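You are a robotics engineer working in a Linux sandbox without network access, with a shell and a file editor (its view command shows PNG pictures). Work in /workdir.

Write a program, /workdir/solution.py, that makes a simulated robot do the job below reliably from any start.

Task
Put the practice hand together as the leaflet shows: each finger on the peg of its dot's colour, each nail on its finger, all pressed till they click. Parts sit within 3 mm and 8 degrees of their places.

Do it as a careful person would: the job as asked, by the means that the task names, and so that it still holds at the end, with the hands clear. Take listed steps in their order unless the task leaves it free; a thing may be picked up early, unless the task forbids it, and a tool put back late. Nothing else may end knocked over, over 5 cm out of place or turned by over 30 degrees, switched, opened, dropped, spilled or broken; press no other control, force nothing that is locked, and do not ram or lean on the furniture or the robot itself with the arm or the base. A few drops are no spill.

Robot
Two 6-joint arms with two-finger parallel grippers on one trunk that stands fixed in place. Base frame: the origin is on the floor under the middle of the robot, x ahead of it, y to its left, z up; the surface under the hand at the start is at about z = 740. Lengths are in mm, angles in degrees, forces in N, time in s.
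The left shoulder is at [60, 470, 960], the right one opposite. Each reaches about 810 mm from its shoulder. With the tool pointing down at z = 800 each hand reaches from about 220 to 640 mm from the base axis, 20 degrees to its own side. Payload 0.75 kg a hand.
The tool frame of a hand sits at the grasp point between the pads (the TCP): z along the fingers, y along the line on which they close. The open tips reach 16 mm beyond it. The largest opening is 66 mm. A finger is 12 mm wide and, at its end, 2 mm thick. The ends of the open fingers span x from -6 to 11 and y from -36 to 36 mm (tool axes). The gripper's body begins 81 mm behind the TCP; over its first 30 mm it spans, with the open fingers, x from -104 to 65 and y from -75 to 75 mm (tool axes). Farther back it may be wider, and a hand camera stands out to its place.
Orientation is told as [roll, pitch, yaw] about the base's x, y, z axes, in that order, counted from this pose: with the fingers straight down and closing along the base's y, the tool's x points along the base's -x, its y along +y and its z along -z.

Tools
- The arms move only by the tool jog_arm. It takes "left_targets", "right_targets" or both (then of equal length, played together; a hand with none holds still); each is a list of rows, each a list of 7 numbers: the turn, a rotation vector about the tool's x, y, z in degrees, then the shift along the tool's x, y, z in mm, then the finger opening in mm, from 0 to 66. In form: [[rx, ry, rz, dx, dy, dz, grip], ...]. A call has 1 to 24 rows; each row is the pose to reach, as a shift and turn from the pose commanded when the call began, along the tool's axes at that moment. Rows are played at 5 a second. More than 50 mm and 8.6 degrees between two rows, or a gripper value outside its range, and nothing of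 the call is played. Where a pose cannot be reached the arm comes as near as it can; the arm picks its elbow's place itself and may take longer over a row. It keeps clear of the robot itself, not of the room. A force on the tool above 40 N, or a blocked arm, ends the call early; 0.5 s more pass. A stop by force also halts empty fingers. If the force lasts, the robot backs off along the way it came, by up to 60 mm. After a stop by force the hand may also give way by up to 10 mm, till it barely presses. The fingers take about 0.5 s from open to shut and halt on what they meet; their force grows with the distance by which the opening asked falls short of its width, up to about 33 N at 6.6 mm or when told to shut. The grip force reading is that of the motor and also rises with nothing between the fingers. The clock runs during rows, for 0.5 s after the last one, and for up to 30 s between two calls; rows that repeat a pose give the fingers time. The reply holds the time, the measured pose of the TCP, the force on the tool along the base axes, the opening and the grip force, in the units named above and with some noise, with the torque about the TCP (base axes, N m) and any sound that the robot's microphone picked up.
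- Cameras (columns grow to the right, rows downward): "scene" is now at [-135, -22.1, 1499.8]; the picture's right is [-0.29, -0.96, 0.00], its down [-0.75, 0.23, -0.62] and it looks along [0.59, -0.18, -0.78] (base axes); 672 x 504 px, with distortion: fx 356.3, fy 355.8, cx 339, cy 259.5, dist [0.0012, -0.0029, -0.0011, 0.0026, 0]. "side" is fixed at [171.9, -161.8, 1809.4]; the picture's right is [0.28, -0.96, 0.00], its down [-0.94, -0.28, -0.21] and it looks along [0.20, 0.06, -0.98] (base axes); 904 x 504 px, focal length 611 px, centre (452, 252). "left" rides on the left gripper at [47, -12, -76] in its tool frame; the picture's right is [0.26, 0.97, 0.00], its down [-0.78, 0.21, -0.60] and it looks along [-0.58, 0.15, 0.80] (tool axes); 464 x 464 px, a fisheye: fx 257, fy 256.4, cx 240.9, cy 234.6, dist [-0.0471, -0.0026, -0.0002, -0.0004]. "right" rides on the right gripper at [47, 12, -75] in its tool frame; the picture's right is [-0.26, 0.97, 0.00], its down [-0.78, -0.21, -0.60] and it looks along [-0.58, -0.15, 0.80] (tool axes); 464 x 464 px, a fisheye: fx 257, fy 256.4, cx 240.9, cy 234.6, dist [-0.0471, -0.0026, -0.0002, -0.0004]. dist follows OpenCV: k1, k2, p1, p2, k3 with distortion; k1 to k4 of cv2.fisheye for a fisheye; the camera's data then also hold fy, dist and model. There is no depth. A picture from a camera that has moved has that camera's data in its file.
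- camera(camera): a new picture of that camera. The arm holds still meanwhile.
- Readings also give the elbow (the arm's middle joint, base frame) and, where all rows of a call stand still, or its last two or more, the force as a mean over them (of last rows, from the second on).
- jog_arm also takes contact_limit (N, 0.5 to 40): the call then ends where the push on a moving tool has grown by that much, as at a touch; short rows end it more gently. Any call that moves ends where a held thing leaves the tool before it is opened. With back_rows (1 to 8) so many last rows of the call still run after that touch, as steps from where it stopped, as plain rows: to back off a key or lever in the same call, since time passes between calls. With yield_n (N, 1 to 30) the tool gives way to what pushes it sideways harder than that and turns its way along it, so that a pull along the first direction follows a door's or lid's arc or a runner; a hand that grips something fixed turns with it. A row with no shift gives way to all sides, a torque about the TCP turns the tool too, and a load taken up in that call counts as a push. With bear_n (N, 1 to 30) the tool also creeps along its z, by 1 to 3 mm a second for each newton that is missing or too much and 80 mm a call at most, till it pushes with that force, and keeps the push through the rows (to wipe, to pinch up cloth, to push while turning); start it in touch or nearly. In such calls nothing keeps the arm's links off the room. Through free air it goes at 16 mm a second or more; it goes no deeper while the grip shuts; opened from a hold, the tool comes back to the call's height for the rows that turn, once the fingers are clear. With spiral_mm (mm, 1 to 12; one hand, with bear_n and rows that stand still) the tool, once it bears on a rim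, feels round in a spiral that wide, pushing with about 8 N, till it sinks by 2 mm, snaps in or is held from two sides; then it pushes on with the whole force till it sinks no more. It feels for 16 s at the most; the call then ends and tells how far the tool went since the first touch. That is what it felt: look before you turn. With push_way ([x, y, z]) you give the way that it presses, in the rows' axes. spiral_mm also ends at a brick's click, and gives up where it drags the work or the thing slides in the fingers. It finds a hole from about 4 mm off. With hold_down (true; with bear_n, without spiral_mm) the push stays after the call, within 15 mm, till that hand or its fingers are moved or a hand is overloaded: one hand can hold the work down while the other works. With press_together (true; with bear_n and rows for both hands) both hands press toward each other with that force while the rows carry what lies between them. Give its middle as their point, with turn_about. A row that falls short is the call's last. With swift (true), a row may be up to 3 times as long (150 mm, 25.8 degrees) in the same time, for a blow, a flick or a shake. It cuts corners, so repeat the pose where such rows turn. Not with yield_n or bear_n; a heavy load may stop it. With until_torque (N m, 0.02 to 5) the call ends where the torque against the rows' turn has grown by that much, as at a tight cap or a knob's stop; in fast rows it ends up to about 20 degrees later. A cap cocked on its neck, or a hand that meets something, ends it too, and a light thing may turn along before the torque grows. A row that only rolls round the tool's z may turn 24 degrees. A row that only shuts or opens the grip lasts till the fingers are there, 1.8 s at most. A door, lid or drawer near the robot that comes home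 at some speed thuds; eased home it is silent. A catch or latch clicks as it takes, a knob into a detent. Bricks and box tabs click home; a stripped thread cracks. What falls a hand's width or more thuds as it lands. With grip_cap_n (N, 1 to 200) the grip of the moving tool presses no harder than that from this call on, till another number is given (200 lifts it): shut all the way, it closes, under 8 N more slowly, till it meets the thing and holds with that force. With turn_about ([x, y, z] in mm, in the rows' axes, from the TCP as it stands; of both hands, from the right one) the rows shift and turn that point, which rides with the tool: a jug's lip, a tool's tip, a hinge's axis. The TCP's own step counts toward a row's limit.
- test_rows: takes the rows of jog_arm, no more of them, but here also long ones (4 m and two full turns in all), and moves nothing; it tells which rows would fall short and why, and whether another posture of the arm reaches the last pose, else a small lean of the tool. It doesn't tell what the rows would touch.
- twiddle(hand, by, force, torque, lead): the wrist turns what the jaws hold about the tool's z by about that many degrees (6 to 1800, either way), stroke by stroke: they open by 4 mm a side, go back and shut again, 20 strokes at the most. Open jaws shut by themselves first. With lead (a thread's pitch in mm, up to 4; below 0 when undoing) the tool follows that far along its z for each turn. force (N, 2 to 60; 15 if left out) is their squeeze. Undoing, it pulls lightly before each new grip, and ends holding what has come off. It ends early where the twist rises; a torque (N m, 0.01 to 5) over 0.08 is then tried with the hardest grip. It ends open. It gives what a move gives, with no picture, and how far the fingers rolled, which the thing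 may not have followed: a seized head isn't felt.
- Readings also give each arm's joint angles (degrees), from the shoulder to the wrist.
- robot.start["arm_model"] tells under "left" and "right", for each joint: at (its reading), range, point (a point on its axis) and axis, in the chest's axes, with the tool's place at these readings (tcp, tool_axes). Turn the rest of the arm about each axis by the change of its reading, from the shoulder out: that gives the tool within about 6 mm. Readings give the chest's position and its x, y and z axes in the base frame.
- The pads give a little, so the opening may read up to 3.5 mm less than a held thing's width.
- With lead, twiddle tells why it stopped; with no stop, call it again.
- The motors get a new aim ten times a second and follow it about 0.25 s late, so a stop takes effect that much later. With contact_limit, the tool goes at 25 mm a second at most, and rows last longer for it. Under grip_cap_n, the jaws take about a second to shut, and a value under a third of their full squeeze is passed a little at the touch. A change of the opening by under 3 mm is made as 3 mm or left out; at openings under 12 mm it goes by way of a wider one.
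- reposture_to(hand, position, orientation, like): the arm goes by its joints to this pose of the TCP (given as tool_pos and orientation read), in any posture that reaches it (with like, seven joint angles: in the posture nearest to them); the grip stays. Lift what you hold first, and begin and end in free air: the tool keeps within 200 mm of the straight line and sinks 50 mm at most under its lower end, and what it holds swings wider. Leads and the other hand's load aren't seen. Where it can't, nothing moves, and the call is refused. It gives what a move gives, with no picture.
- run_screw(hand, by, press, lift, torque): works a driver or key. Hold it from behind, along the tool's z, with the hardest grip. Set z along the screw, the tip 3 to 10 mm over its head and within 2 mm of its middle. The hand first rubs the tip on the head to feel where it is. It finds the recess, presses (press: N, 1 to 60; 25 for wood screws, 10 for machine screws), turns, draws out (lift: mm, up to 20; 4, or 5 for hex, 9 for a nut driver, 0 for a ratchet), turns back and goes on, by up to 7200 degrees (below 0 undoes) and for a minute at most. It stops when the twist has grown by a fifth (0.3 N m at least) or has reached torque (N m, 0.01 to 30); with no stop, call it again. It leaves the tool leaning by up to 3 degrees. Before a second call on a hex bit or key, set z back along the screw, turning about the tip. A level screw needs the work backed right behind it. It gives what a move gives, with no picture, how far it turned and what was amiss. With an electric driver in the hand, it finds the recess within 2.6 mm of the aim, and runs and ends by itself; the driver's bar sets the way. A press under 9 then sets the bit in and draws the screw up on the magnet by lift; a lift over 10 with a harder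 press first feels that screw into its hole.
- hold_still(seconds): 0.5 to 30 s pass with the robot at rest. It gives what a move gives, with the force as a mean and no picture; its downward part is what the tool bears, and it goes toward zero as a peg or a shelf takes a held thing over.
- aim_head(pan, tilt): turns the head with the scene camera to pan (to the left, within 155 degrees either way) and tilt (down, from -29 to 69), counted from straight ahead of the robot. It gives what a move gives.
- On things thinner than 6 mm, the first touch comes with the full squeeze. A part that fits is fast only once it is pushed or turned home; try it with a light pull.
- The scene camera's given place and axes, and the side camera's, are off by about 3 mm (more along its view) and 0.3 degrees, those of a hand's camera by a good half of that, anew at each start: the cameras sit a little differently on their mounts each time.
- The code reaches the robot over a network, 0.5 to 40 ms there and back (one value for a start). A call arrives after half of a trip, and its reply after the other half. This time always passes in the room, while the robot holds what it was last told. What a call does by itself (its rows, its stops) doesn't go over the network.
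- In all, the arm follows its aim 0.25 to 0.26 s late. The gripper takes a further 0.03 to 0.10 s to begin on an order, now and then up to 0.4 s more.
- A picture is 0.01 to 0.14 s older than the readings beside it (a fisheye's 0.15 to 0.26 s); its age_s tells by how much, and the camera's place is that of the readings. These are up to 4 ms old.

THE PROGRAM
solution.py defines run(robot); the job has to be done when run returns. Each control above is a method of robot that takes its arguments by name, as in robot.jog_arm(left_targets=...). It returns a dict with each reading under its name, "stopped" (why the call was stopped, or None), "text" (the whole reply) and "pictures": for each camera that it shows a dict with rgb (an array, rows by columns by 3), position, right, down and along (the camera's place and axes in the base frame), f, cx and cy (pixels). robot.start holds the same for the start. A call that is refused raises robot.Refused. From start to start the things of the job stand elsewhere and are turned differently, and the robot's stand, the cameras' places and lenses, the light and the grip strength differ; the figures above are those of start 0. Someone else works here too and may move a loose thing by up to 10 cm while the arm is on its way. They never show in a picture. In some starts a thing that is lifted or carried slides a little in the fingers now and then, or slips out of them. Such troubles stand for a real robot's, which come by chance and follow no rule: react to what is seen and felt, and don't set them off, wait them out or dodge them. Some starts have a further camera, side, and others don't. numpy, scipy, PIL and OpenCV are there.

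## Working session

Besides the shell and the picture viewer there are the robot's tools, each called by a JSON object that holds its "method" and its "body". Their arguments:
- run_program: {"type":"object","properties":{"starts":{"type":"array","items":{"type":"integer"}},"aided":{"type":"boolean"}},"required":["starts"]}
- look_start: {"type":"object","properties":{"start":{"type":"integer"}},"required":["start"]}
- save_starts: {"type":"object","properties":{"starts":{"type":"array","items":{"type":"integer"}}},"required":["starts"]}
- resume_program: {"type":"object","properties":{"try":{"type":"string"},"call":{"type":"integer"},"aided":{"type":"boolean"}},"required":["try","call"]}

Start 0 reads:
clock: 0.0
left_tool_pos: [400.8, 210.8, 999.1]
left_orientation: [0.5, 0.7, -0.2]
left_force: [-0.1, -0.1, 0.2]
left_ft_torque: [0.0, 0.0, 0.0]
left_gripper_width: 66.0
left_gripper_force: 0.0
left_joint angles: [37.2, 14.7, 0.0, 82.3, 0.1, 84.0, 37.0]
left_elbow: [165.9, 389.1, 1234.8]
right_tool_pos: [335.6, -105.6, 983.4]
right_orientation: [-0.7, 0.6, 0.2]
right_force: [-0.7, 0.0, -0.8]
right_ft_torque: [0.02, -0.03, 0.0]
right_gripper_width: 66.0
right_gripper_force: 0.2
right_joint angles: [52.8, 20.9, 0.0, 76.0, 0.1, 84.0, 52.6]
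right_elbow: [158.1, -341.0, 1219.0]
chest position: [0.0, -0.1, 960.0]
chest axes: [[1.0, -0.0002, 0.0], [0.0002, 1.0, 0.0], [0.0, 0.0, 1.0]]
head pan, tilt: [-17.1, 51.7]
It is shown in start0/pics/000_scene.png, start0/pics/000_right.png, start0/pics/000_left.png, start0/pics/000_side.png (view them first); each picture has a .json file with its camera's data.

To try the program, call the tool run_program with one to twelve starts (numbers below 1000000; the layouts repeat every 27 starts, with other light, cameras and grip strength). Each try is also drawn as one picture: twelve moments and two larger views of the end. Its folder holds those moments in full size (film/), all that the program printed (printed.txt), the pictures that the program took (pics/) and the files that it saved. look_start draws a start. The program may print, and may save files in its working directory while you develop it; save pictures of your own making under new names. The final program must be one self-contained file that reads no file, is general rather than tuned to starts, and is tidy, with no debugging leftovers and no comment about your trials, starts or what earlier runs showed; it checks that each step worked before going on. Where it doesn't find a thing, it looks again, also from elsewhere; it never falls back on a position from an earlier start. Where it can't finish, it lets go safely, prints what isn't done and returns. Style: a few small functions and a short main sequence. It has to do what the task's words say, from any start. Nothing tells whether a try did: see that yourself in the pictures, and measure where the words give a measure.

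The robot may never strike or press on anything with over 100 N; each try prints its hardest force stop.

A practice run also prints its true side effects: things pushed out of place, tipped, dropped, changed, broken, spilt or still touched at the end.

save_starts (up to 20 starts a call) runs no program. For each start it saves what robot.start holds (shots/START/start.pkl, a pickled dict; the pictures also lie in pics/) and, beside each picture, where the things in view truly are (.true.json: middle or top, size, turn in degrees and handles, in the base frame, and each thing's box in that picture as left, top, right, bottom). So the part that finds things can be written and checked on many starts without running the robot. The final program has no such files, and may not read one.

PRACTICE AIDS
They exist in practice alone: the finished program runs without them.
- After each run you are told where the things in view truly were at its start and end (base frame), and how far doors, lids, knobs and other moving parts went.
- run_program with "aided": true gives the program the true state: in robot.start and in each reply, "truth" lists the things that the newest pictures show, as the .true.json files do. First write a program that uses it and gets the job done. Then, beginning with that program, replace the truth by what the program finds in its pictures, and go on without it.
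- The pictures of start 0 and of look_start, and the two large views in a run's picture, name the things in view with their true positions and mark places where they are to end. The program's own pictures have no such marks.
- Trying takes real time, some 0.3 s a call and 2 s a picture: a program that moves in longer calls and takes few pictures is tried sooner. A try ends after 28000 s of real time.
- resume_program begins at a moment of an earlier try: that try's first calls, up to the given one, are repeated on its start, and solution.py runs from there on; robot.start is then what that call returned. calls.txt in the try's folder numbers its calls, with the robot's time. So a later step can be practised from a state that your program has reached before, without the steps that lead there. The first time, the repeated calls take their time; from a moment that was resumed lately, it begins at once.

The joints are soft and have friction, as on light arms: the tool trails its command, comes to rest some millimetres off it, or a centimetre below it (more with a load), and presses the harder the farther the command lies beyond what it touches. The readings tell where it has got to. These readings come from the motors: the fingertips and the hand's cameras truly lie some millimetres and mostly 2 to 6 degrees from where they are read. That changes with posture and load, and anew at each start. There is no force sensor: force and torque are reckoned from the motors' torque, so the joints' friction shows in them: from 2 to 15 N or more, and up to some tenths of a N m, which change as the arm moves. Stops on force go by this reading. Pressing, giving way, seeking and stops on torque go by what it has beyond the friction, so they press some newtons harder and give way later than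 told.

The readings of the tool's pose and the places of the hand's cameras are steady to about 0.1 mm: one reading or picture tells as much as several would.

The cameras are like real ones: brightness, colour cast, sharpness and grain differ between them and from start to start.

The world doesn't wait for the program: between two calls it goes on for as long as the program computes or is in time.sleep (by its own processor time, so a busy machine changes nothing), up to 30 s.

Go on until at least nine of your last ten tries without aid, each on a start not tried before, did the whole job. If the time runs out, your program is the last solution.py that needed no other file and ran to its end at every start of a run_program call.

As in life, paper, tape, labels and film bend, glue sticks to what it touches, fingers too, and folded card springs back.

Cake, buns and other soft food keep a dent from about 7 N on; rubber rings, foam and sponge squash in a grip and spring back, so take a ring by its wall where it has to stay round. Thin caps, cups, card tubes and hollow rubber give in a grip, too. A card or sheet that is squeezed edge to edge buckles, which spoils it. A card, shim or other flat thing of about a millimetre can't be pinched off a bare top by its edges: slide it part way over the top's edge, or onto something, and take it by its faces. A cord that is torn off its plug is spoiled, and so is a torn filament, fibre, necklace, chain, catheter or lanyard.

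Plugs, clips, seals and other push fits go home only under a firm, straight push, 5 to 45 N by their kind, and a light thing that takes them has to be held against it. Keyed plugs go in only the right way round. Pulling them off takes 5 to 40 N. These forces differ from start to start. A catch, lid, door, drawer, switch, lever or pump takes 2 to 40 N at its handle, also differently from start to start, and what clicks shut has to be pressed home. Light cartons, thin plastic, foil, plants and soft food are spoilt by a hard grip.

```bash
cd /workdir; ls -laR . | head -50; cat start0/pics/*.json; nproc; python3 -c "import cv2, numpy, scipy; print(cv2.__version__, numpy.__version__, scipy.__version__)"
```

```text
.:
total 16
drwxr-xr-x  4 agent agent 4096 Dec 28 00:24 .
drwxr-xr-x 22 root  root  4096 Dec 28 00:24 ..
drwxr-xr-x  2 agent agent 4096 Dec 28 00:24 pics
drwxr-xr-x  3 agent agent 4096 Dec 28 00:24 start0

./pics:
total 8
drwxr-xr-x 2 agent agent 4096 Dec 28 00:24 .
drwxr-xr-x 4 agent agent 4096 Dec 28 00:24 ..

./start0:
total 12
drwxr-xr-x 3 agent agent 4096 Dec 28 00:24 .
drwxr-xr-x 4 agent agent 4096 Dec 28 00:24 ..
drwxr-xr-x 2 agent agent 4096 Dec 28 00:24 pics

./start0/pics:
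total 1636
drwxr-xr-x 2 agent agent   4096 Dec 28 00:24 .
drwxr-xr-x 3 agent agent   4096 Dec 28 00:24 ..
-rw-r--r-- 1 agent agent    275 Jan  1  1970 000_left.json
-rw-r--r-- 1 agent agent 310092 Jan  1  1970 000_left.png
-rw-r--r-- 1 agent agent    277 Jan  1  1970 000_right.json
-rw-r--r-- 1 agent agent 299611 Jan  1  1970 000_right.png
-rw-r--r-- 1 agent agent    275 Jan  1  1970 000_scene.json
-rw-r--r-- 1 agent agent 486276 Jan  1  1970 000_scene.png
-rw-r--r-- 1 agent agent    193 Jan  1  1970 000_side.json
-rw-r--r-- 1 agent agent 546968 Jan  1  1970 000_side.png
{"position": [353.9, 198.6, 1075.2], "right": [-0.2523, 0.9676, 0.0102], "down": [0.7833, 0.1981, 0.5893], "along": [0.5681, 0.1566, -0.8079], "f": 257.0, "cx": 240.9, "cy": 234.6, "fy": 256.4, "dist": [-0.0471, -0.0026, -0.0002, -0.0004], "model": "fisheye", "age_s": 0.229}{"position": [289.9, -91.7, 1059.3], "right": [0.2523, 0.9675, -0.0146], "down": [0.7824, -0.1951, 0.5914], "along": [0.5694, -0.1606, -0.8062], "f": 257.0, "cx": 240.9, "cy": 234.6, "fy": 256.4, "dist": [-0.0471, -0.0026, -0.0002, -0.0004], "model": "fisheye", "age_s": 0.225}{"position": [-135.0, -22.1, 1499.8], "right": [-0.2942, -0.9557, 0.0], "down": [-0.7499, 0.2309, -0.62], "along": [0.5925, -0.1824, -0.7846], "f": 356.3, "cx": 339.0, "cy": 259.5, "fy": 355.8, "dist": [0.0012, -0.0029, -0.0011, 0.0026, 0], "model": "radial", "age_s": 0.026}{"position": [171.9, -161.8, 1809.4], "right": [0.2832, -0.959, 0.0], "down": [-0.938, -0.277, -0.2081], "along": [0.1996, 0.059, -0.9781], "f": 610.8, "cx": 452.0, "cy": 252.0, "age_s": 0.079}2
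4.12.0 2.3.5 1.16.1
```

View /workdir/start0/pics/000_scene.png

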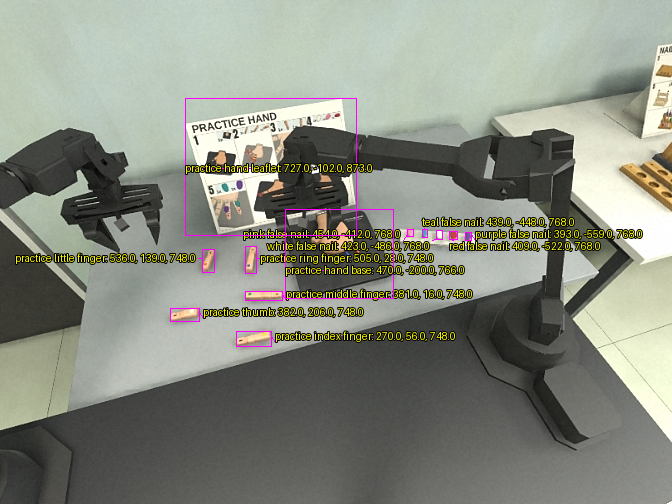

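View /workdir/start0/pics/000_right.png

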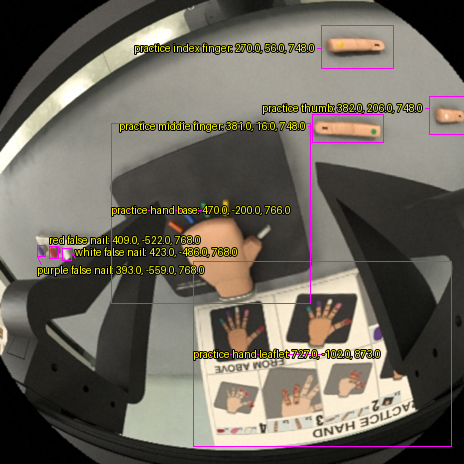

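View /workdir/start0/pics/000_left.png

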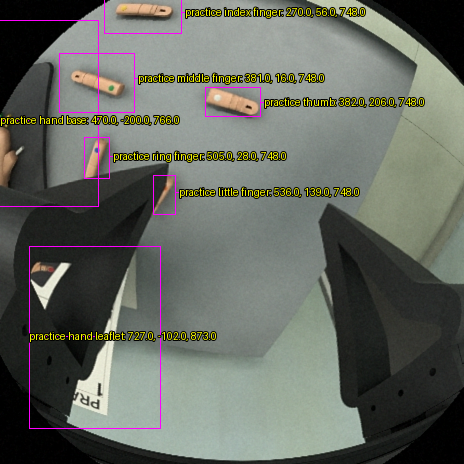

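View /workdir/start0/pics/000_side.png

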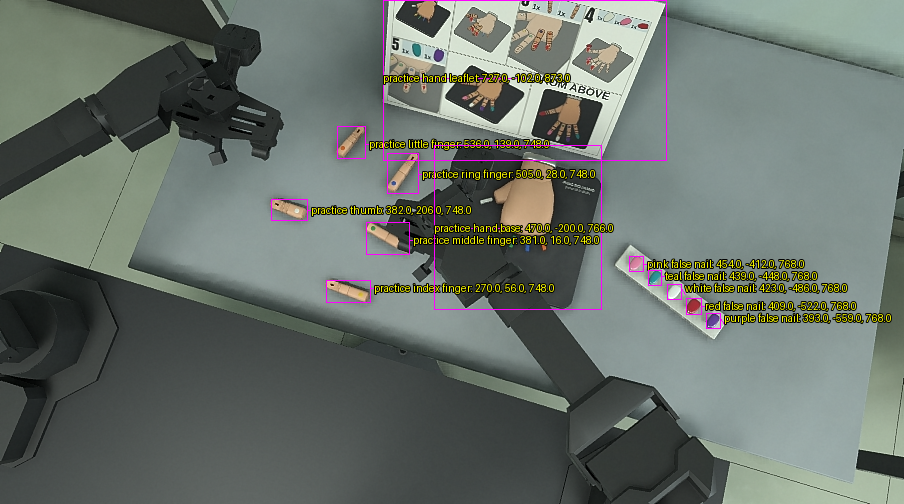

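{"method": "save_starts", "body": {"starts": [0,1,2,3,4,5,6,7,8,9,10,11,12,13,14,15,16,17,18,19]}}

```text
shots/0: start.pkl, pics/000_scene.true.json, pics/000_right.true.json, pics/000_left.true.json, pics/000_side.true.json
shots/1: start.pkl, pics/000_scene.true.json, pics/000_right.true.json, pics/000_left.true.json, pics/000_side.true.json
shots/2: start.pkl, pics/000_scene.true.json, pics/000_right.true.json, pics/000_left.true.json, pics/000_side.true.json
shots/3: start.pkl, pics/000_scene.true.json, pics/000_right.true.json, pics/000_left.true.json, pics/000_side.true.json
shots/4: start.pkl, pics/000_scene.true.json, pics/000_right.true.json, pics/000_left.true.json, pics/000_side.true.json
shots/5: start.pkl, pics/000_scene.true.json, pics/000_right.true.json, pics/000_left.true.json, pics/000_side.true.json
shots/6: start.pkl, pics/000_scene.true.json, pics/000_right.true.json, pics/000_left.true.json, pics/000_side.true.json
shots/7: start.pkl, pics/000_scene.true.json, pics/000_right.true.json, pics/000_left.true.json, pics/000_side.true.json
shots/8: start.pkl, pics/000_scene.true.json, pics/000_right.true.json, pics/000_left.true.json, pics/000_side.true.json
shots/9: start.pkl, pics/000_scene.true.json, pics/000_right.true.json, pics/000_left.true.json, pics/000_side.true.json
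shots/10: start.pkl, pics/000_scene.true.json, pics/000_right.true.json, pics/000_left.true.json, pics/000_side.true.json
shots/11: start.pkl, pics/000_scene.true.json, pics/000_right.true.json, pics/000_left.true.json, pics/000_side.true.json
shots/12: start.pkl, pics/000_scene.true.json, pics/000_right.true.json, pics/000_left.true.json, pics/000_side.true.json
shots/13: start.pkl, pics/000_scene.true.json, pics/000_right.true.json, pics/000_left.true.json, pics/000_side.true.json
shots/14: start.pkl, pics/000_scene.true.json, pics/000_right.true.json, pics/000_left.true.json, pics/000_side.true.json
shots/15: start.pkl, pics/000_scene.true.json, pics/000_right.true.json, pics/000_left.true.json, pics/000_side.true.json
shots/16: start.pkl, pics/000_scene.true.json, pics/000_right.true.json, pics/000_left.true.json, pics/000_side.true.json
shots/17: start.pkl, pics/000_scene.true.json, pics/000_right.true.json, pics/000_left.true.json, pics/000_side.true.json
shots/18: start.pkl, pics/000_scene.true.json, pics/000_right.true.json, pics/000_left.true.json, pics/000_side.true.json
shots/19: start.pkl, pics/000_scene.true.json, pics/000_right.true.json, pics/000_left.true.json, pics/000_side.true.json
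```

{"method": "save_starts", "body": {"starts": [20,21,22,23,24,25,26,27,28,29]}}

```text
shots/20: start.pkl, pics/000_scene.true.json, pics/000_right.true.json, pics/000_left.true.json, pics/000_side.true.json
shots/21: start.pkl, pics/000_scene.true.json, pics/000_right.true.json, pics/000_left.true.json, pics/000_side.true.json
shots/22: start.pkl, pics/000_scene.true.json, pics/000_right.true.json, pics/000_left.true.json, pics/000_side.true.json
shots/23: start.pkl, pics/000_scene.true.json, pics/000_right.true.json, pics/000_left.true.json, pics/000_side.true.json
shots/24: start.pkl, pics/000_scene.true.json, pics/000_right.true.json, pics/000_left.true.json, pics/000_side.true.json
shots/25: start.pkl, pics/000_scene.true.json, pics/000_right.true.json, pics/000_left.true.json, pics/000_side.true.json
shots/26: start.pkl, pics/000_scene.true.json, pics/000_right.true.json, pics/000_left.true.json, pics/000_side.true.json
shots/27: start.pkl, pics/000_scene.true.json, pics/000_right.true.json, pics/000_left.true.json, pics/000_side.true.json
shots/28: start.pkl, pics/000_scene.true.json, pics/000_right.true.json, pics/000_left.true.json, pics/000_side.true.json
shots/29: start.pkl, pics/000_scene.true.json, pics/000_right.true.json, pics/000_left.true.json, pics/000_side.true.json
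```

```bash
cd /workdir; ls shots/0 shots/0/pics; cat shots/0/pics/000_side.true.json; python3 -c "
import pickle
d=pickle.load(open('shots/0/start.pkl','rb'))
for k,v in d.items():
    if k=='pictures':
        for c,p in v.items(): print(c,{a:(b if a!='rgb' else b.shape) for a,b in p.items()})
    else: print(k,repr(v))
"
```

```text
shots/0:
pics
start.pkl

shots/0/pics:
000_left.json
000_left.png
000_left.true.json
000_right.json
000_right.png
000_right.true.json
000_scene.json
000_scene.png
000_scene.true.json
000_side.json
000_side.png
000_side.true.json
{"time_s": 0.0, "things": [{"name": "practice thumb", "centre": [382.0, 206.0, 748.0], "size": [63.0, 50.0, 17.0], "yaw": -125.0, "tilt": 0, "foot_top_z": [740.0, 757.0], "box": [271, 199, 307, 220]}, {"name": "red false nail", "centre": [409.0, -522.0, 768.0], "size": [27.0, 24.0, 11.0], "yaw": -54.0, "tilt": 0, "foot_top_z": [763.0, 774.0], "box": [686, 298, 701, 314]}, {"name": "practice index finger", "centre": [270.0, 56.0, 748.0], "size": [42.0, 77.0, 17.0], "yaw": -163.0, "tilt": 0, "foot_top_z": [740.0, 757.0], "box": [326, 280, 370, 302]}, {"name": "pink false nail", "centre": [454.0, -412.0, 768.0], "size": [19.0, 28.0, 11.0], "yaw": -92.0, "tilt": 0, "foot_top_z": [763.0, 774.0], "box": [629, 256, 643, 271]}, {"name": "practice middle finger", "centre": [381.0, 16.0, 748.0], "size": [23.0, 89.0, 17.0], "yaw": -10.0, "tilt": 0, "foot_top_z": [740.0, 757.0], "box": [366, 222, 409, 254]}, {"name": "white false nail", "centre": [423.0, -486.0, 768.0], "size": [17.0, 28.0, 11.0], "yaw": -108.0, "tilt": 0, "foot_top_z": [763.0, 774.0], "box": [667, 284, 681, 299]}, {"name": "practice ring finger", "centre": [505.0, 28.0, 748.0], "size": [33.0, 83.0, 17.0], "yaw": 61.0, "tilt": 0, "foot_top_z": [740.0, 757.0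], "box": [387, 153, 418, 193]}, {"name": "purple false nail", "centre": [393.0, -559.0, 768.0], "size": [17.0, 29.0, 11.0], "yaw": -124.0, "tilt": 0, "foot_top_z": [763.0, 774.0], "box": [706, 313, 720, 328]}, {"name": "practice little finger", "centre": [536.0, 139.0, 748.0], "size": [44.0, 65.0, 17.0], "yaw": 41.0, "tilt": 0, "foot_top_z": [740.0, 757.0], "box": [337, 126, 365, 158]}, {"name": "teal false nail", "centre": [439.0, -448.0, 768.0], "size": [20.0, 27.0, 11.0], "yaw": -140.0, "tilt": 0, "foot_top_z": [763.0, 774.0], "box": [648, 270, 661, 285]}, {"name": "practice hand base", "centre": [470.0, -200.0, 766.0], "size": [250.0, 250.0, 53.0], "yaw": -90.0, "tilt": 0, "foot_top_z": [740.0, 793.0], "box": [434, 145, 601, 309]}, {"name": "practice hand leaflet", "centre": [727.0, -102.0, 873.0], "size": [420.0, 193.0, 265.0], "yaw": -89.0, "tilt": 0, "foot_top_z": [740.0, 1005.0], "box": [383, 0, 666, 160]}]}stopped None
text 'clock: 0.0\nleft_tool_pos: [400.8, 210.8, 999.1]\nleft_orientation: [0.5, 0.7, -0.2]\nleft_force: [-0.1, -0.1, 0.2]\nleft_ft_torque: [0.0, 0.0, 0.0]\nleft_gripper_width: 66.0\nleft_gripper_force: 0.0\nleft_joint angles: [37.2, 14.7, 0.0, 82.3, 0.1, 84.0, 37.0]\nleft_elbow: [165.9, 389.1, 1234.8]\nright_tool_pos: [335.6, -105.6, 983.4]\nright_orientation: [-0.7, 0.6, 0.2]\nright_force: [-0.7, 0.0, -0.8]\nright_ft_torque: [0.02, -0.03, 0.0]\nright_gripper_width: 66.0\nright_gripper_force: 0.2\nright_joint angles: [52.8, 20.9, 0.0, 76.0, 0.1, 84.0, 52.6]\nright_elbow: [158.1, -341.0, 1219.0]\nchest position: [0.0, -0.1, 960.0]\nchest axes: [[1.0, -0.0002, 0.0], [0.0002, 1.0, 0.0], [0.0, 0.0, 1.0]]\nhead pan, tilt: [-17.1, 51.7]'
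clock 0.0
left_tool_pos [400.8, 210.8, 999.1]
left_orientation [0.5, 0.7, -0.2]
left_force [-0.1, -0.1, 0.2]
left_ft_torque [0.0, 0.0, 0.0]
left_gripper_width 66.0
left_gripper_force 0.0
left_joint angles [37.2, 14.7, 0.0, 82.3, 0.1, 84.0, 37.0]
left_elbow [165.9, 389.1, 1234.8]
right_tool_pos [335.6, -105.6, 983.4]
right_orientation [-0.7, 0.6, 0.2]
right_force [-0.7, 0.0, -0.8]
right_ft_torque [0.02, -0.03, 0.0]
right_gripper_width 66.0
right_gripper_force 0.2
right_joint angles [52.8, 20.9, 0.0, 76.0, 0.1, 84.0, 52.6]
right_elbow [158.1, -341.0, 1219.0]
chest position [0.0, -0.1, 960.0]
chest axes [[1.0, -0.0002, 0.0], [0.0002, 1.0, 0.0], [0.0, 0.0, 1.0]]
head pan, tilt [-17.1, 51.7]
scene {'position': array([-135. ,  -22.1, 1499.8]), 'right': array([-0.2942, -0.9557,  0.    ]), 'down': array([-0.7499,  0.2309, -0.62  ]), 'along': array([ 0.5925, -0.1824, -0.7846]), 'f': 356.3, 'cx': 339.0, 'cy': 259.5, 'fy': 355.8, 'dist': array([ 0.0012, -0.0029, -0.0011,  0.0026,  0.    ]), 'model': 'radial', 'age_s': 0.026, 'rgb': (504, 672, 3)}
right {'position': array([ 289.9,  -91.7, 1059.3]), 'right': array([ 0.2523,  0.9675, -0.0146]), 'down': array([ 0.7824, -0.1951,  0.5914]), 'along': array([ 0.5694, -0.1606, -0.8062]), 'f': 257.0, 'cx': 240.9, 'cy': 234.6, 'fy': 256.4, 'dist': array([-0.0471, -0.0026, -0.0002, -0.0004]), 'model': 'fisheye', 'age_s': 0.225, 'rgb': (464, 464, 3)}
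left {'position': array([ 353.9,  198.6, 1075.2]), 'right': array([-0.2523,  0.9676,  0.0102]), 'down': array([0.7833, 0.1981, 0.5893]), 'along': array([ 0.5681,  0.1566, -0.8079]), 'f': 257.0, 'cx': 240.9, 'cy': 234.6, 'fy': 256.4, 'dist': array([-0.0471, -0.0026, -0.0002, -0.0004]), 'model': 'fisheye', 'age_s': 0.229, 'rgb': (464, 464, 3)}
side {'position': array([ 171.9, -161.8, 1809.4]), 'right': array([ 0.2832, -0.959 ,  0.    ]), 'down': array([-0.938 , -0.277 , -0.2081]), 'along': array([ 0.1996,  0.059 , -0.9781]), 'f': 610.8, 'cx': 452.0, 'cy': 252.0, 'age_s': 0.079, 'rgb': (504, 904, 3)}
arm_model {'left': {'at': [37.23, 14.67, 0.0, 82.27, 0.09, 83.96, 36.97], 'range': [[-175.0, 175.0], [-104.0, 70.0], [0.0, 0.0], [2.0, 178.0], [-175.0, 175.0], [-105.0, 126.0], [-175.0, 175.0]], 'point': [[60.0, 470.0, -48.1], [60.0, 470.0, 0.0], [60.0, 470.0, 0.0], [166.4, 389.2, 275.1], [324.5, 269.1, 250.9], [403.5, 209.0, 238.9], [402.1, 209.9, 134.1]], 'axis': [[0.0, 0.0, -1.0], [0.6049, 0.7963, 0.0], [0.0, 0.0, 0.0], [0.6049, 0.7963, 0.0], [-0.7904, 0.6005, 0.1209], [0.6048, 0.7964, -0.0016], [0.0135, -0.0082, 0.9999]], 'slides': [False, False, False, False, False, False, False], 'tcp': [400.9, 210.7, 39.1], 'tool_axes': [[-0.9999, 0.0034, 0.0127], [0.0035, 1.0, 0.0082], [-0.0127, 0.0082, -0.9999]]}, 'right': {'at': [52.85, 20.87, 0.0, 76.05, 0.12, 84.04, 52.56], 'range': [[-175.0, 175.0], [-104.0, 70.0], [0.0, 0.0], [2.0, 178.0], [-175.0, 175.0], [-105.0, 126.0], [-175.0, 175.0]], 'point': [[60.0, -470.0, -48.0], [60.0, -470.0, 0.0], [60.0, -470.0, 0.0], [158.2, -340.5, 259.1], [278.1, -182.2, 235.0], [338.0, -103.1, 223.0], [336.8, -104.4, 118.3]], 'axis': [[0.0, 0.0, 1.0], [-0.797, 0.6039, 0.0], [0.0, 0.0, 0.0], [-0.797, 0.6039, 0.0], [0.5996, 0.7912, -0.1204], [-0.7969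, 0.6042, 0.0021], [-0.0118, -0.012, -0.9999]], 'slides': [False, False, False, False, False, False, False], 'tcp': [335.7, -105.5, 23.3], 'tool_axes': [[-0.9999, -0.0039, 0.011], [-0.004, 0.9999, -0.012], [-0.011, -0.012, -0.9999]]}}
```

View /workdir/shots/0/pics/000_side.png

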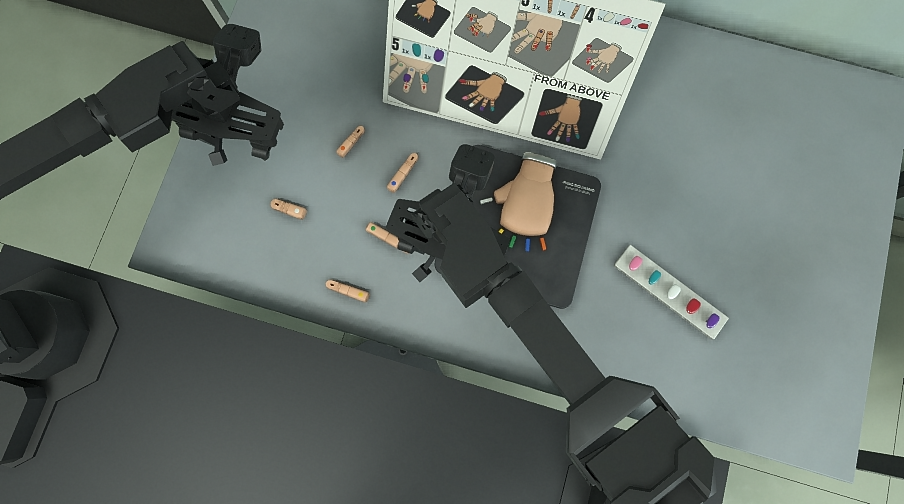

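```bash
cd /workdir; mkdir -p view; cat > sheet.py <<'E'
import cv2,sys,numpy as np
def sheet(files,out,cols,scale=1,labels=None):
    ims=[]
    for i,f in enumerate(files):
        im=cv2.imread(f) if isinstance(f,str) else f.copy()
        if scale!=1: im=cv2.resize(im,None,fx=scale,fy=scale,interpolation=cv2.INTER_AREA if scale<1 else cv2.INTER_CUBIC)
        if labels is not None: cv2.putText(im,str(labels[i]),(4,18),0,0.6,(0,0,255),2)
        ims.append(im)
    h=max(i.shape[0] for i in ims);w=max(i.shape[1] for i in ims)
    rows=(len(ims)+cols-1)//cols
    S=np.zeros((rows*h,cols*w,3),np.uint8)
    for i,im in enumerate(ims):
        S[i//cols*h:i//cols*h+im.shape[0],i%cols*w:i%cols*w+im.shape[1]]=im
    cv2.imwrite(out,S)
E
python3 -c "
from sheet import *
for k in range(3):
    r=list(range(k*9,k*9+9))
    sheet([f'shots/{i}/pics/000_side.png' for i in r],f'view/side{k}.png',3,0.7,r)
"
python3 -c "
import json,glob
for s in range(30):
    T={}
    for f in glob.glob(f'shots/{s}/pics/*.true.json'):
        for t in json.load(open(f))['things']: T[t['name']]=t
    print(s,' | '.join(f\"{n.replace('practice ','').replace(' false nail','').replace(' finger','').replace('hand ','')} {t['centre'][0]:.0f},{t['centre'][1]:.0f},{t['centre'][2]:.0f},{t['yaw']:.0f}\" for n,t in sorted(T.items())))
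"
```

```text
0 pink 454,-412,768,-92 | base 470,-200,766,-90 | leaflet 727,-102,873,-89 | index 270,56,748,-163 | little 536,139,748,41 | middle 381,16,748,-10 | ring 505,28,748,61 | thumb 382,206,748,-125 | purple 393,-559,768,-124 | red 409,-522,768,-54 | teal 439,-448,768,-140 | white 423,-486,768,-108
1 pink 346,-441,768,-34 | base 370,-250,766,-90 | leaflet 635,-373,873,-97 | index 509,-42,748,111 | little 408,-17,748,29 | middle 377,195,748,-28 | ring 527,46,748,56 | thumb 248,152,748,-140 | purple 438,-570,768,-66 | red 415,-537,768,4 | teal 368,-472,768,-82 | white 392,-506,768,-50
2 pink 402,-394,768,-104 | base 470,-150,766,-90 | index 320,290,748,127 | little 408,95,748,-68 | middle 327,123,748,9 | ring 506,89,748,-137 | thumb 639,135,748,174 | purple 312,-526,768,-136 | red 336,-493,768,-66 | teal 380,-426,768,-152 | white 357,-460,768,-120
3 pink 484,-607,768,-65 | base 470,-350,766,-90 | index 579,144,748,145 | little 559,-51,748,120 | middle 356,58,748,-153 | ring 403,-65,748,79 | thumb 520,-171,748,-174 | purple 498,-766,768,-97 | red 495,-726,768,-27 | teal 488,-646,768,-113 | white 491,-687,768,-81
4 pink 295,-372,768,-77 | base 420,-200,766,-90 | index 477,283,748,-57 | little 435,-21,748,99 | middle 235,-100,748,-153 | ring 422,98,748,115 | thumb 284,144,748,180 | purple 276,-529,768,-109 | red 282,-490,768,-39 | teal 291,-410,768,-125 | white 285,-451,768,-93
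5 nail holder 472,-629,755,-81 | pink 454,-551,768,-61 | base 470,-300,766,-90 | leaflet 798,-380,873,-86 | index 337,158,748,89 | little 295,-124,748,64 | middle 516,-98,748,58 | ring 378,27,748,-77 | thumb 621,-66,748,-143 | purple 479,-708,768,-93 | red 474,-668,768,-23 | teal 461,-589,768,-109 | white 466,-630,768,-77
6 nail holder 333,-590,755,-108 | pink 352,-513,768,-88 | base 470,-300,766,-90 | leaflet 784,-293,873,-96 | index 415,-93,748,-70 | little 263,-106,748,-22 | middle 595,-110,748,-53 | ring 515,-54,748,-4 | thumb 409,86,748,-116 | purple 303,-664,768,-120 | red 316,-627,768,-50 | teal 340,-550,768,-136 | white 327,-589,768,-104
7 pink 460,-444,768,-39 | base 470,-200,766,-90 | index 300,192,748,42 | little 478,271,748,152 | middle 407,-12,748,-7 | ring 561,158,748,49 | thumb 324,-13,748,-26 | purple 541,-580,768,-71 | red 521,-546,768,-1 | teal 480,-477,768,-87 | white 500,-512,768,-55
8 pink 403,-447,768,-107 | base 420,-200,766,-90 | index 350,205,748,-127 | little 319,80,748,115 | middle 316,6,748,106 | ring 470,158,748,132 | thumb 472,9,748,18 | purple 308,-575,768,-139 | red 332,-543,768,-69 | teal 380,-479,768,-155 | white 355,-511,768,-123
9 pink 341,-366,768,-71 | base 420,-150,766,-90 | index 357,312,748,7 | little 378,64,748,149 | middle 291,109,748,21 | ring 254,248,748,171 | thumb 467,107,748,164 | purple 338,-525,768,-103 | red 340,-485,768,-33 | teal 341,-405,768,-119 | white 339,-446,768,-87
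10 pink 321,-524,768,-54 | base 420,-300,766,-90 | index 593,63,748,9 | little 415,171,748,50 | middle 398,49,748,-2 | ring 551,-126,748,-78 | thumb 462,-66,748,-90 | purple 364,-677,768,-86 | red 354,-639,768,-16 | teal 332,-562,768,-102 | white 342,-601,768,-70
11 pink 482,-498,768,-90 | base 420,-250,766,-90 | leaflet 714,-272,873,-96 | index 421,244,748,144 | little 534,-35,748,119 | middle 235,44,748,86 | ring 525,80,748,22 | thumb 425,89,748,106 | purple 428,-647,768,-122 | red 443,-610,768,-52 | teal 469,-534,768,-138 | white 455,-573,768,-106
12 pink 330,-422,768,-92 | base 420,-200,766,-90 | leaflet 739,-124,873,-101 | index 344,223,748,-86 | little 348,46,748,99 | middle 238,16,748,-49 | ring 238,124,748,-83 | thumb 473,64,748,128 | purple 270,-569,768,-124 | red 286,-533,768,-54 | teal 316,-458,768,-140 | white 300,-496,768,-108
13 pink 490,-457,768,-69 | base 420,-250,766,-90 | leaflet 688,-132,873,-86 | index 490,94,748,-177 | little 412,128,748,126 | middle 231,-27,748,8 | ring 327,211,748,112 | thumb 492,-49,748,176 | purple 491,-616,768,-101 | red 492,-576,768,-31 | teal 491,-496,768,-117 | white 490,-537,768,-85
14 pink 548,-483,768,-42 | base 520,-250,766,-90 | index 510,158,748,-20 | little 330,-176,748,-49 | middle 516,-26,748,149 | ring 360,41,748,110 | thumb 319,147,748,-127 | purple 621,-624,768,-74 | red 604,-588,768,-4 | teal 566,-517,768,-90 | white 584,-554,768,-58
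15 pink 413,-405,768,-47 | base 420,-200,766,-90 | index 334,51,748,-88 | little 482,142,748,-165 | middle 465,29,748,80 | ring 226,-25,748,154 | thumb 371,166,748,-36 | purple 476,-551,768,-79 | red 461,-514,768,-9 | teal 429,-441,768,-95 | white 444,-478,768,-63
16 pink 354,-477,768,-71 | base 420,-300,766,-90 | index 357,206,748,-2 | little 395,-62,748,-41 | middle 500,70,748,-163 | ring 349,57,748,-112 | thumb 242,-46,748,169 | purple 352,-636,768,-103 | red 353,-596,768,-33 | teal 354,-516,768,-119 | white 352,-557,768,-87
17 pink 421,-415,768,-92 | base 470,-200,766,-90 | leaflet 726,-102,873,-95 | index 479,134,748,-68 | little 388,242,748,120 | middle 323,-17,748,-59 | ring 335,111,748,110 | thumb 548,8,748,58 | purple 360,-562,768,-124 | red 376,-525,768,-54 | teal 406,-451,768,-140 | white 390,-489,768,-108
18 pink 293,-514,768,-78 | base 420,-300,766,-90 | leaflet 706,-184,873,-95 | index 380,39,748,147 | little 363,-108,748,-22 | middle 435,-100,748,-173 | ring 251,18,748,-4 | thumb 479,6,748,-87 | purple 271,-672,768,-110 | red 278,-632,768,-40 | teal 288,-553,768,-126 | white 282,-593,768,-94
19 nail holder 326,-494,755,-65 | pink 288,-423,768,-45 | index 380,279,748,109 | little 408,60,748,97 | middle 323,110,748,-169 | ring 275,244,748,174 | thumb 472,159,748,173 | purple 354,-568,768,-77 | red 338,-531,768,-7 | teal 304,-459,768,-93 | white 320,-496,768,-61
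20 pink 317,-542,768,-59 | base 420,-350,766,-90 | index 449,27,748,85 | little 229,83,748,-130 | middle 366,-156,748,98 | ring 283,-78,748,69 | thumb 460,-86,748,177 | purple 347,-699,768,-91 | red 340,-659,768,-21 | teal 325,-581,768,-107 | white 332,-621,768,-75
21 pink 438,-387,768,-44 | base 420,-150,766,-90 | index 523,39,748,-24 | little 338,228,748,98 | middle 247,12,748,-168 | ring 257,291,748,6 | thumb 394,53,748,93 | purple 507,-530,768,-76 | red 491,-493,768,-6 | teal 455,-422,768,-92 | white 472,-459,768,-60
22 pink 353,-432,768,-69 | base 520,-250,766,-90 | index 583,136,748,31 | little 560,-12,748,57 | middle 433,-62,748,-25 | ring 318,204,748,-164 | thumb 421,68,748,126 | purple 356,-591,768,-101 | red 356,-550,768,-31 | teal 354,-470,768,-117 | white 354,-511,768,-85
23 pink 505,-450,768,-92 | base 420,-250,766,-90 | index 460,68,748,-169 | little 513,-39,748,29 | middle 345,-44,748,-85 | ring 241,107,748,19 | thumb 346,91,748,27 | purple 447,-598,768,-124 | red 462,-561,768,-54 | teal 491,-487,768,-140 | white 475,-524,768,-108
24 nail holder 539,-608,755,-99 | pink 547,-529,768,-79 | base 470,-300,766,-90 | leaflet 773,-270,873,-74 | index 408,-84,748,-155 | little 532,-53,748,-61 | middle 289,-94,748,-89 | ring 453,197,748,-82 | thumb 448,36,748,153 | purple 522,-686,768,-111 | red 529,-646,768,-41 | teal 541,-567,768,-127 | white 534,-607,768,-95
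25 pink 493,-536,768,-72 | base 470,-300,766,-90 | index 483,194,748,117 | little 472,-85,748,7 | middle 326,-109,748,139 | ring 421,12,748,138 | thumb 361,114,748,-112 | purple 489,-695,768,-104 | red 491,-655,768,-34 | teal 492,-575,768,-120 | white 491,-616,768,-88
26 pink 306,-431,768,-40 | base 470,-200,766,-90 | index 309,187,748,-37 | little 501,28,748,-169 | middle 258,39,748,-10 | ring 424,281,748,-71 | thumb 340,16,748,-170 | purple 386,-569,768,-72 | red 366,-534,768,-2 | teal 326,-465,768,-88 | white 346,-500,768,-56
27 pink 454,-412,768,-92 | base 470,-200,766,-90 | index 270,56,748,-163 | little 536,139,748,41 | middle 381,16,748,-10 | ring 505,28,748,61 | thumb 382,206,748,-125 | purple 393,-559,768,-124 | red 409,-522,768,-54 | teal 439,-448,768,-140 | white 423,-486,768,-108
28 pink 346,-441,768,-34 | base 370,-250,766,-90 | leaflet 635,-373,873,-97 | index 509,-42,748,111 | little 408,-17,748,29 | middle 377,195,748,-28 | ring 527,46,748,56 | thumb 248,153,748,-140 | purple 438,-570,768,-66 | red 416,-537,768,4 | teal 369,-472,768,-82 | white 392,-506,768,-50
29 nail holder 361,-463,755,-124 | pink 401,-394,768,-104 | base 470,-150,766,-90 | index 320,290,748,127 | little 408,95,748,-68 | middle 327,123,748,9 | ring 506,89,748,-137 | thumb 639,135,748,174 | purple 312,-526,768,-136 | red 336,-493,768,-66 | teal 380,-426,768,-152 | white 356,-460,768,-120
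```

View /workdir/view/side0.png

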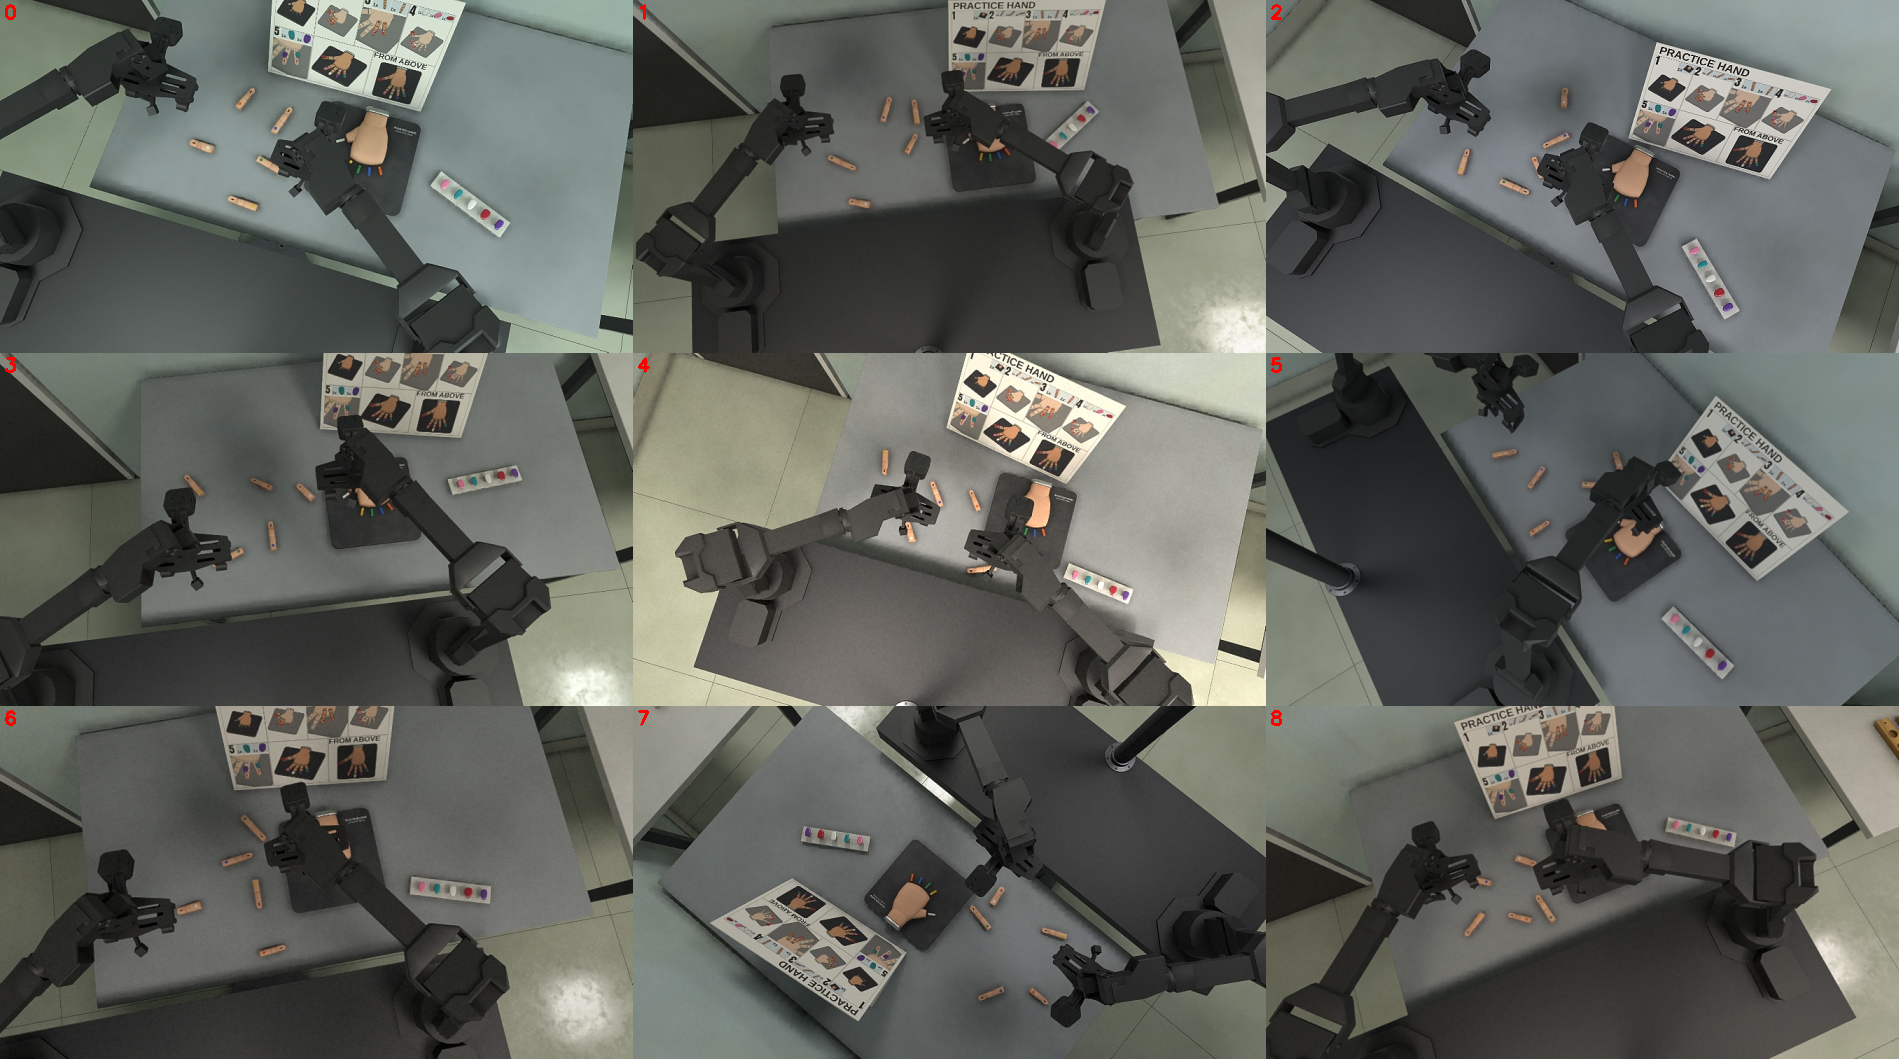

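```bash
cd /workdir; cat > lib0.py <<'E'
import numpy as np, cv2, time, pickle
from scipy.spatial.transform import Rotation as Rot
R0=np.diag([-1.,1.,-1.])
def ori2R(o): return Rot.from_euler('xyz',o,degrees=True).as_matrix()@R0
def R2ori(R): return Rot.from_matrix(R@R0).as_euler('xyz',degrees=True)
class Arm:
    def __init__(s,robot,name):
        s.robot=robot;s.name=name;s.last=robot.start
        s.p,s.R=s.read();s.grip=s.last[name+'_gripper_width']
    def read(s):
        return np.array(s.last[s.name+'_tool_pos']),ori2R(s.last[s.name+'_orientation'])
    def go(s,p=None,ori=None,grip=None,R=None,step=40,rest=1,**kw):
        p=s.p if p is None else np.array(p,float)
        if R is None: R=s.R if ori is None else ori2R(ori)
        if grip is not None: s.grip=grip
        while True:
            d=s.R.T@(p-s.p); rv=Rot.from_matrix(s.R.T@R).as_rotvec(degrees=True)
            n=int(max(1,np.ceil(np.linalg.norm(d)/step),np.ceil(np.linalg.norm(rv)/8)))
            m=min(n,24-rest)
            rows=[[*(rv*k/n),*(d*k/n),s.grip] for k in range(1,m+1)]
            rows+=[rows[-1]]*rest
            rows=[[float(v) for v in r] for r in rows]
            s.last=s.robot.jog_arm(**{s.name+'_targets':rows},**kw)
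            s.p=s.p+s.R@(d*m/n); s.R=s.R@Rot.from_rotvec(rv*m/n,degrees=True).as_matrix()
            if m==n or s.last['stopped']: break
        return s.last
    def show(s,tag=''):
        r=s.last;n=s.name
        print(tag,'t',r['clock'],'cmd',s.p.round(1),R2ori(s.R).round(1),'read',r[n+'_tool_pos'],r[n+'_orientation'],'F',r[n+'_force'],'w',r[n+'_gripper_width'],r[n+'_gripper_force'],'stop',r['stopped'])
E
cat lib0.py > solution.py; cat >> solution.py <<'E'
def run(robot):
    R=Arm(robot,'right');L=Arm(robot,'left')
    print([m for m in dir(robot) if not m.startswith('_')])
    def pic(c,tag):
        r=robot.camera(camera=c); pickle.dump(r,open(tag+'.pkl','wb')); cv2.imwrite(tag+'.png',r['pictures'][c]['rgb'][...,::-1]); return r
    t=time.time()
    r=R.go([400,-100,960],[0,0,0]);R.show(); print(r['text'],list(r['pictures']),time.time()-t); print(r.keys())
    R.go([560,-100,900],[0,-35,0]);R.show();t=time.time();r=pic('right','leaf1');print(r['text'],time.time()-t)
    R.go([600,-30,900],[0,-35,0]);R.show();pic('right','leaf2')
    R.go([600,-170,900],[0,-35,0]);R.show();pic('right','leaf3')
    R.go([600,-170,850],[0,-35,0]);R.show();pic('right','leaf4')
    R.go([600,-80,850],[0,-35,0]);R.show();pic('right','leaf5')
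    R.go([600,-10,850],[0,-35,0]);R.show();pic('right','leaf6')
    R.go([420,-200,860],[0,0,0]);R.show();pic('right','hand1')
    R.go([400,-200,800],[0,0,0]);R.show();pic('right','hand2')
    R.go([380,-200,785],[0,-20,0]);R.show();pic('right','hand3')
    R.go([400,-200,850],[0,0,0])
    R.go([381,16,850],[0,0,80]);R.show();pic('right','mid1')
    R.go([381,16,790],[0,0,80]);R.show();pic('right','mid2')
    R.go([381,16,790],[0,0,-10]);R.show();pic('right','mid3')
    R.go([381,16,900],[0,0,0])
    R.go([423,-486,900],[0,0,0]);R.show();pic('right','nail1')
    R.go([423,-486,810],[0,0,-20]);R.show();pic('right','nail2')
    R.go([380,-470,790],[0,-20,-20]);R.show();pic('right','nail3')
    R.go([380,-470,900],[0,0,0]);pic('scene','scene1')
E
```

```text
(no output)
```

{"method": "run_program", "body": {"starts": [0], "aided": true}}

```text
start 0: the program ran to its end; ended at 27 s after 35 calls; force stops 2, the hardest at 42 N; side effects: none; picture: runs/003_start0/film.png
truly, at the start (base frame, mm): practice thumb middle [382.0, 206.0, 748.0], turned -125.0 degrees; red false nail middle [409.0, -522.0, 768.0], turned -54.0 degrees; practice index finger middle [270.0, 56.0, 748.0], turned -163.0 degrees; pink false nail middle [454.0, -412.0, 768.0], turned -92.0 degrees; practice middle finger middle [381.0, 16.0, 748.0], turned -10.0 degrees; white false nail middle [423.0, -486.0, 768.0], turned -108.0 degrees; practice ring finger middle [505.0, 28.0, 748.0], turned 61.0 degrees; purple false nail middle [393.0, -559.0, 768.0], turned -124.0 degrees; practice little finger middle [536.0, 139.0, 748.0], turned 41.0 degrees; teal false nail middle [439.0, -448.0, 768.0], turned -140.0 degrees; practice hand base middle [470.0, -200.0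, 766.0], turned -90.0 degrees; practice hand leaflet middle [727.0, -102.0, 873.0], turned -89.0 degrees
truly, at the end (base frame, mm): practice thumb middle [382.0, 206.0, 748.0], turned -125.0 degrees; red false nail middle [409.0, -522.0, 768.0], turned -54.0 degrees; practice index finger middle [270.0, 56.0, 748.0], turned -163.0 degrees; pink false nail middle [454.0, -412.0, 768.0], turned -92.0 degrees; practice middle finger middle [381.0, 16.0, 748.0], turned -10.0 degrees; white false nail middle [423.0, -486.0, 768.0], turned -108.0 degrees; practice ring finger middle [505.0, 28.0, 748.0], turned 61.0 degrees; purple false nail middle [393.0, -559.0, 768.0], turned -124.0 degrees; practice little finger middle [536.0, 139.0, 748.0], turned 41.0 degrees; teal false nail middle [439.0, -448.0, 768.0], turned -140.0 degrees; practice hand base middle [470.0, -200.0, 766.0], turned -90.0 degrees; nail holder middle [429.0, -488.0, 755.0], turned -112.0 degrees
 'right_joint angles', 'right_elbow', "right joints allow a turn about the tool's z of", 'chest position', 'chest axes', 'head pan, tilt', 'truth', 'pictures'])
 t 2.9 cmd [ 560. -100.  900.] [  0. -35.   0.] read [556.9, -100.2, 901.2] [-0.1, -34.4, 0.1] F [-4.5, -5.9, 0.0] w 66.0 0.1 stop None
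taken 0.5417888164520264
 t 4.3 cmd [600. -30. 900.] [  0. -35.   0.] read [591.3, -43.9, 901.0] [0.1, -34.8, -0.1] F [-3.2, -2.2, 0.7] w 66.0 0.1 stop None
 t 6.1 cmd [ 600. -170.  900.] [  0. -35.   0.] read [591.5, -184.6, 888.6] [-0.6, -33.6, -0.1] F [6.3, 3.3, -1.3] w 66.0 0.1 stop None
 t 7.2 cmd [ 600. -170.  850.] [  0. -35.   0.] read [594.4, -179.7, 853.5] [0.7, -35.0, -0.5] F [0.5, 0.4, 1.4] w 66.0 0.1 stop None
 t 8.6 cmd [600. -80. 850.] [  0. -35.   0.] read [590.6, -91.5, 849.5] [0.2, -34.8, 0.2] F [-4.8, -4.6, 0.8] w 66.0 0.0 stop None
 t 9.6 cmd [600. -10. 850.] [  0. -35.   0.] read [590.2, -30.7, 861.2] [0.9, -35.4, -0.1] F [-5.3, -5.7, 3.0] w 66.0 0.0 stop None
 t 10.8 cmd [ 420. -200.  860.] [-0.  0. -0.] read [557.4, -67.6, 776.5] [-5.1, -26.0, 3.3] F [-4.2, -4.6, 1.6] w 66.0 0.2 stop stopped in row 3 (right hand): the force on the tool passed its limit at 40 N (the readings are from after the stop); the commanded pose is now the measured one
 t 11.9 cmd [ 400. -200.  800.] [0. 0. 0.] read [563.5, -60.5, 774.7] [-4.8, -28.3, 3.3] F [1.7, 1.6, 3.2] w 66.0 0.0 stop stopped in row 3 (right hand): the force on the tool passed its limit at 42 N (the readings are from after the stop); the commanded pose is now the measured one
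 t 13.3 cmd [ 380. -200.  785.] [  0. -20.   0.] read [560.0, -57.0, 773.8] [-6.8, -50.0, 7.2] F [1.8, 2.0, 8.6] w 66.0 0.1 stop None
 t 15.8 cmd [381.  16. 850.] [ 0.  0. 80.] read [535.5, -12.7, 818.5] [-13.1, -25.8, 22.1] F [-4.8, -6.0, 0.7] w 66.0 0.0 stop None
 t 16.9 cmd [381.  16. 790.] [ 0.  0. 80.] read [537.1, -13.8, 811.3] [-13.1, -25.8, 22.3] F [-0.1, 1.4, -0.5] w 66.0 0.0 stop None
 t 20.1 cmd [381.  16. 790.] [  0.   0. -10.] read [533.7, -18.8, 796.5] [25.4, -12.6, -73.3] F [5.7, 6.4, -2.1] w 66.0 0.1 stop None
 t 23.6 cmd [ 423. -486.  900.] [0. 0. 0.] read [276.5, -171.2, 798.2] [24.7, -16.5, -65.0] F [1.0, 3.0, -2.8] w 66.0 0.1 stop None
 t 24.3 cmd [ 423. -486.  810.] [  0.   0. -20.] read [280.6, -169.3, 798.4] [25.7, -15.4, -66.1] F [-0.1, 0.2, 1.7] w 66.0 0.0 stop None
 t 25.1 cmd [ 380. -470.  790.] [ -0. -20. -20.] read [280.5, -169.3, 798.3] [25.7, -15.4, -66.1] F [-0.9, 0.5, 1.4] w 66.0 0.0 stop None
```

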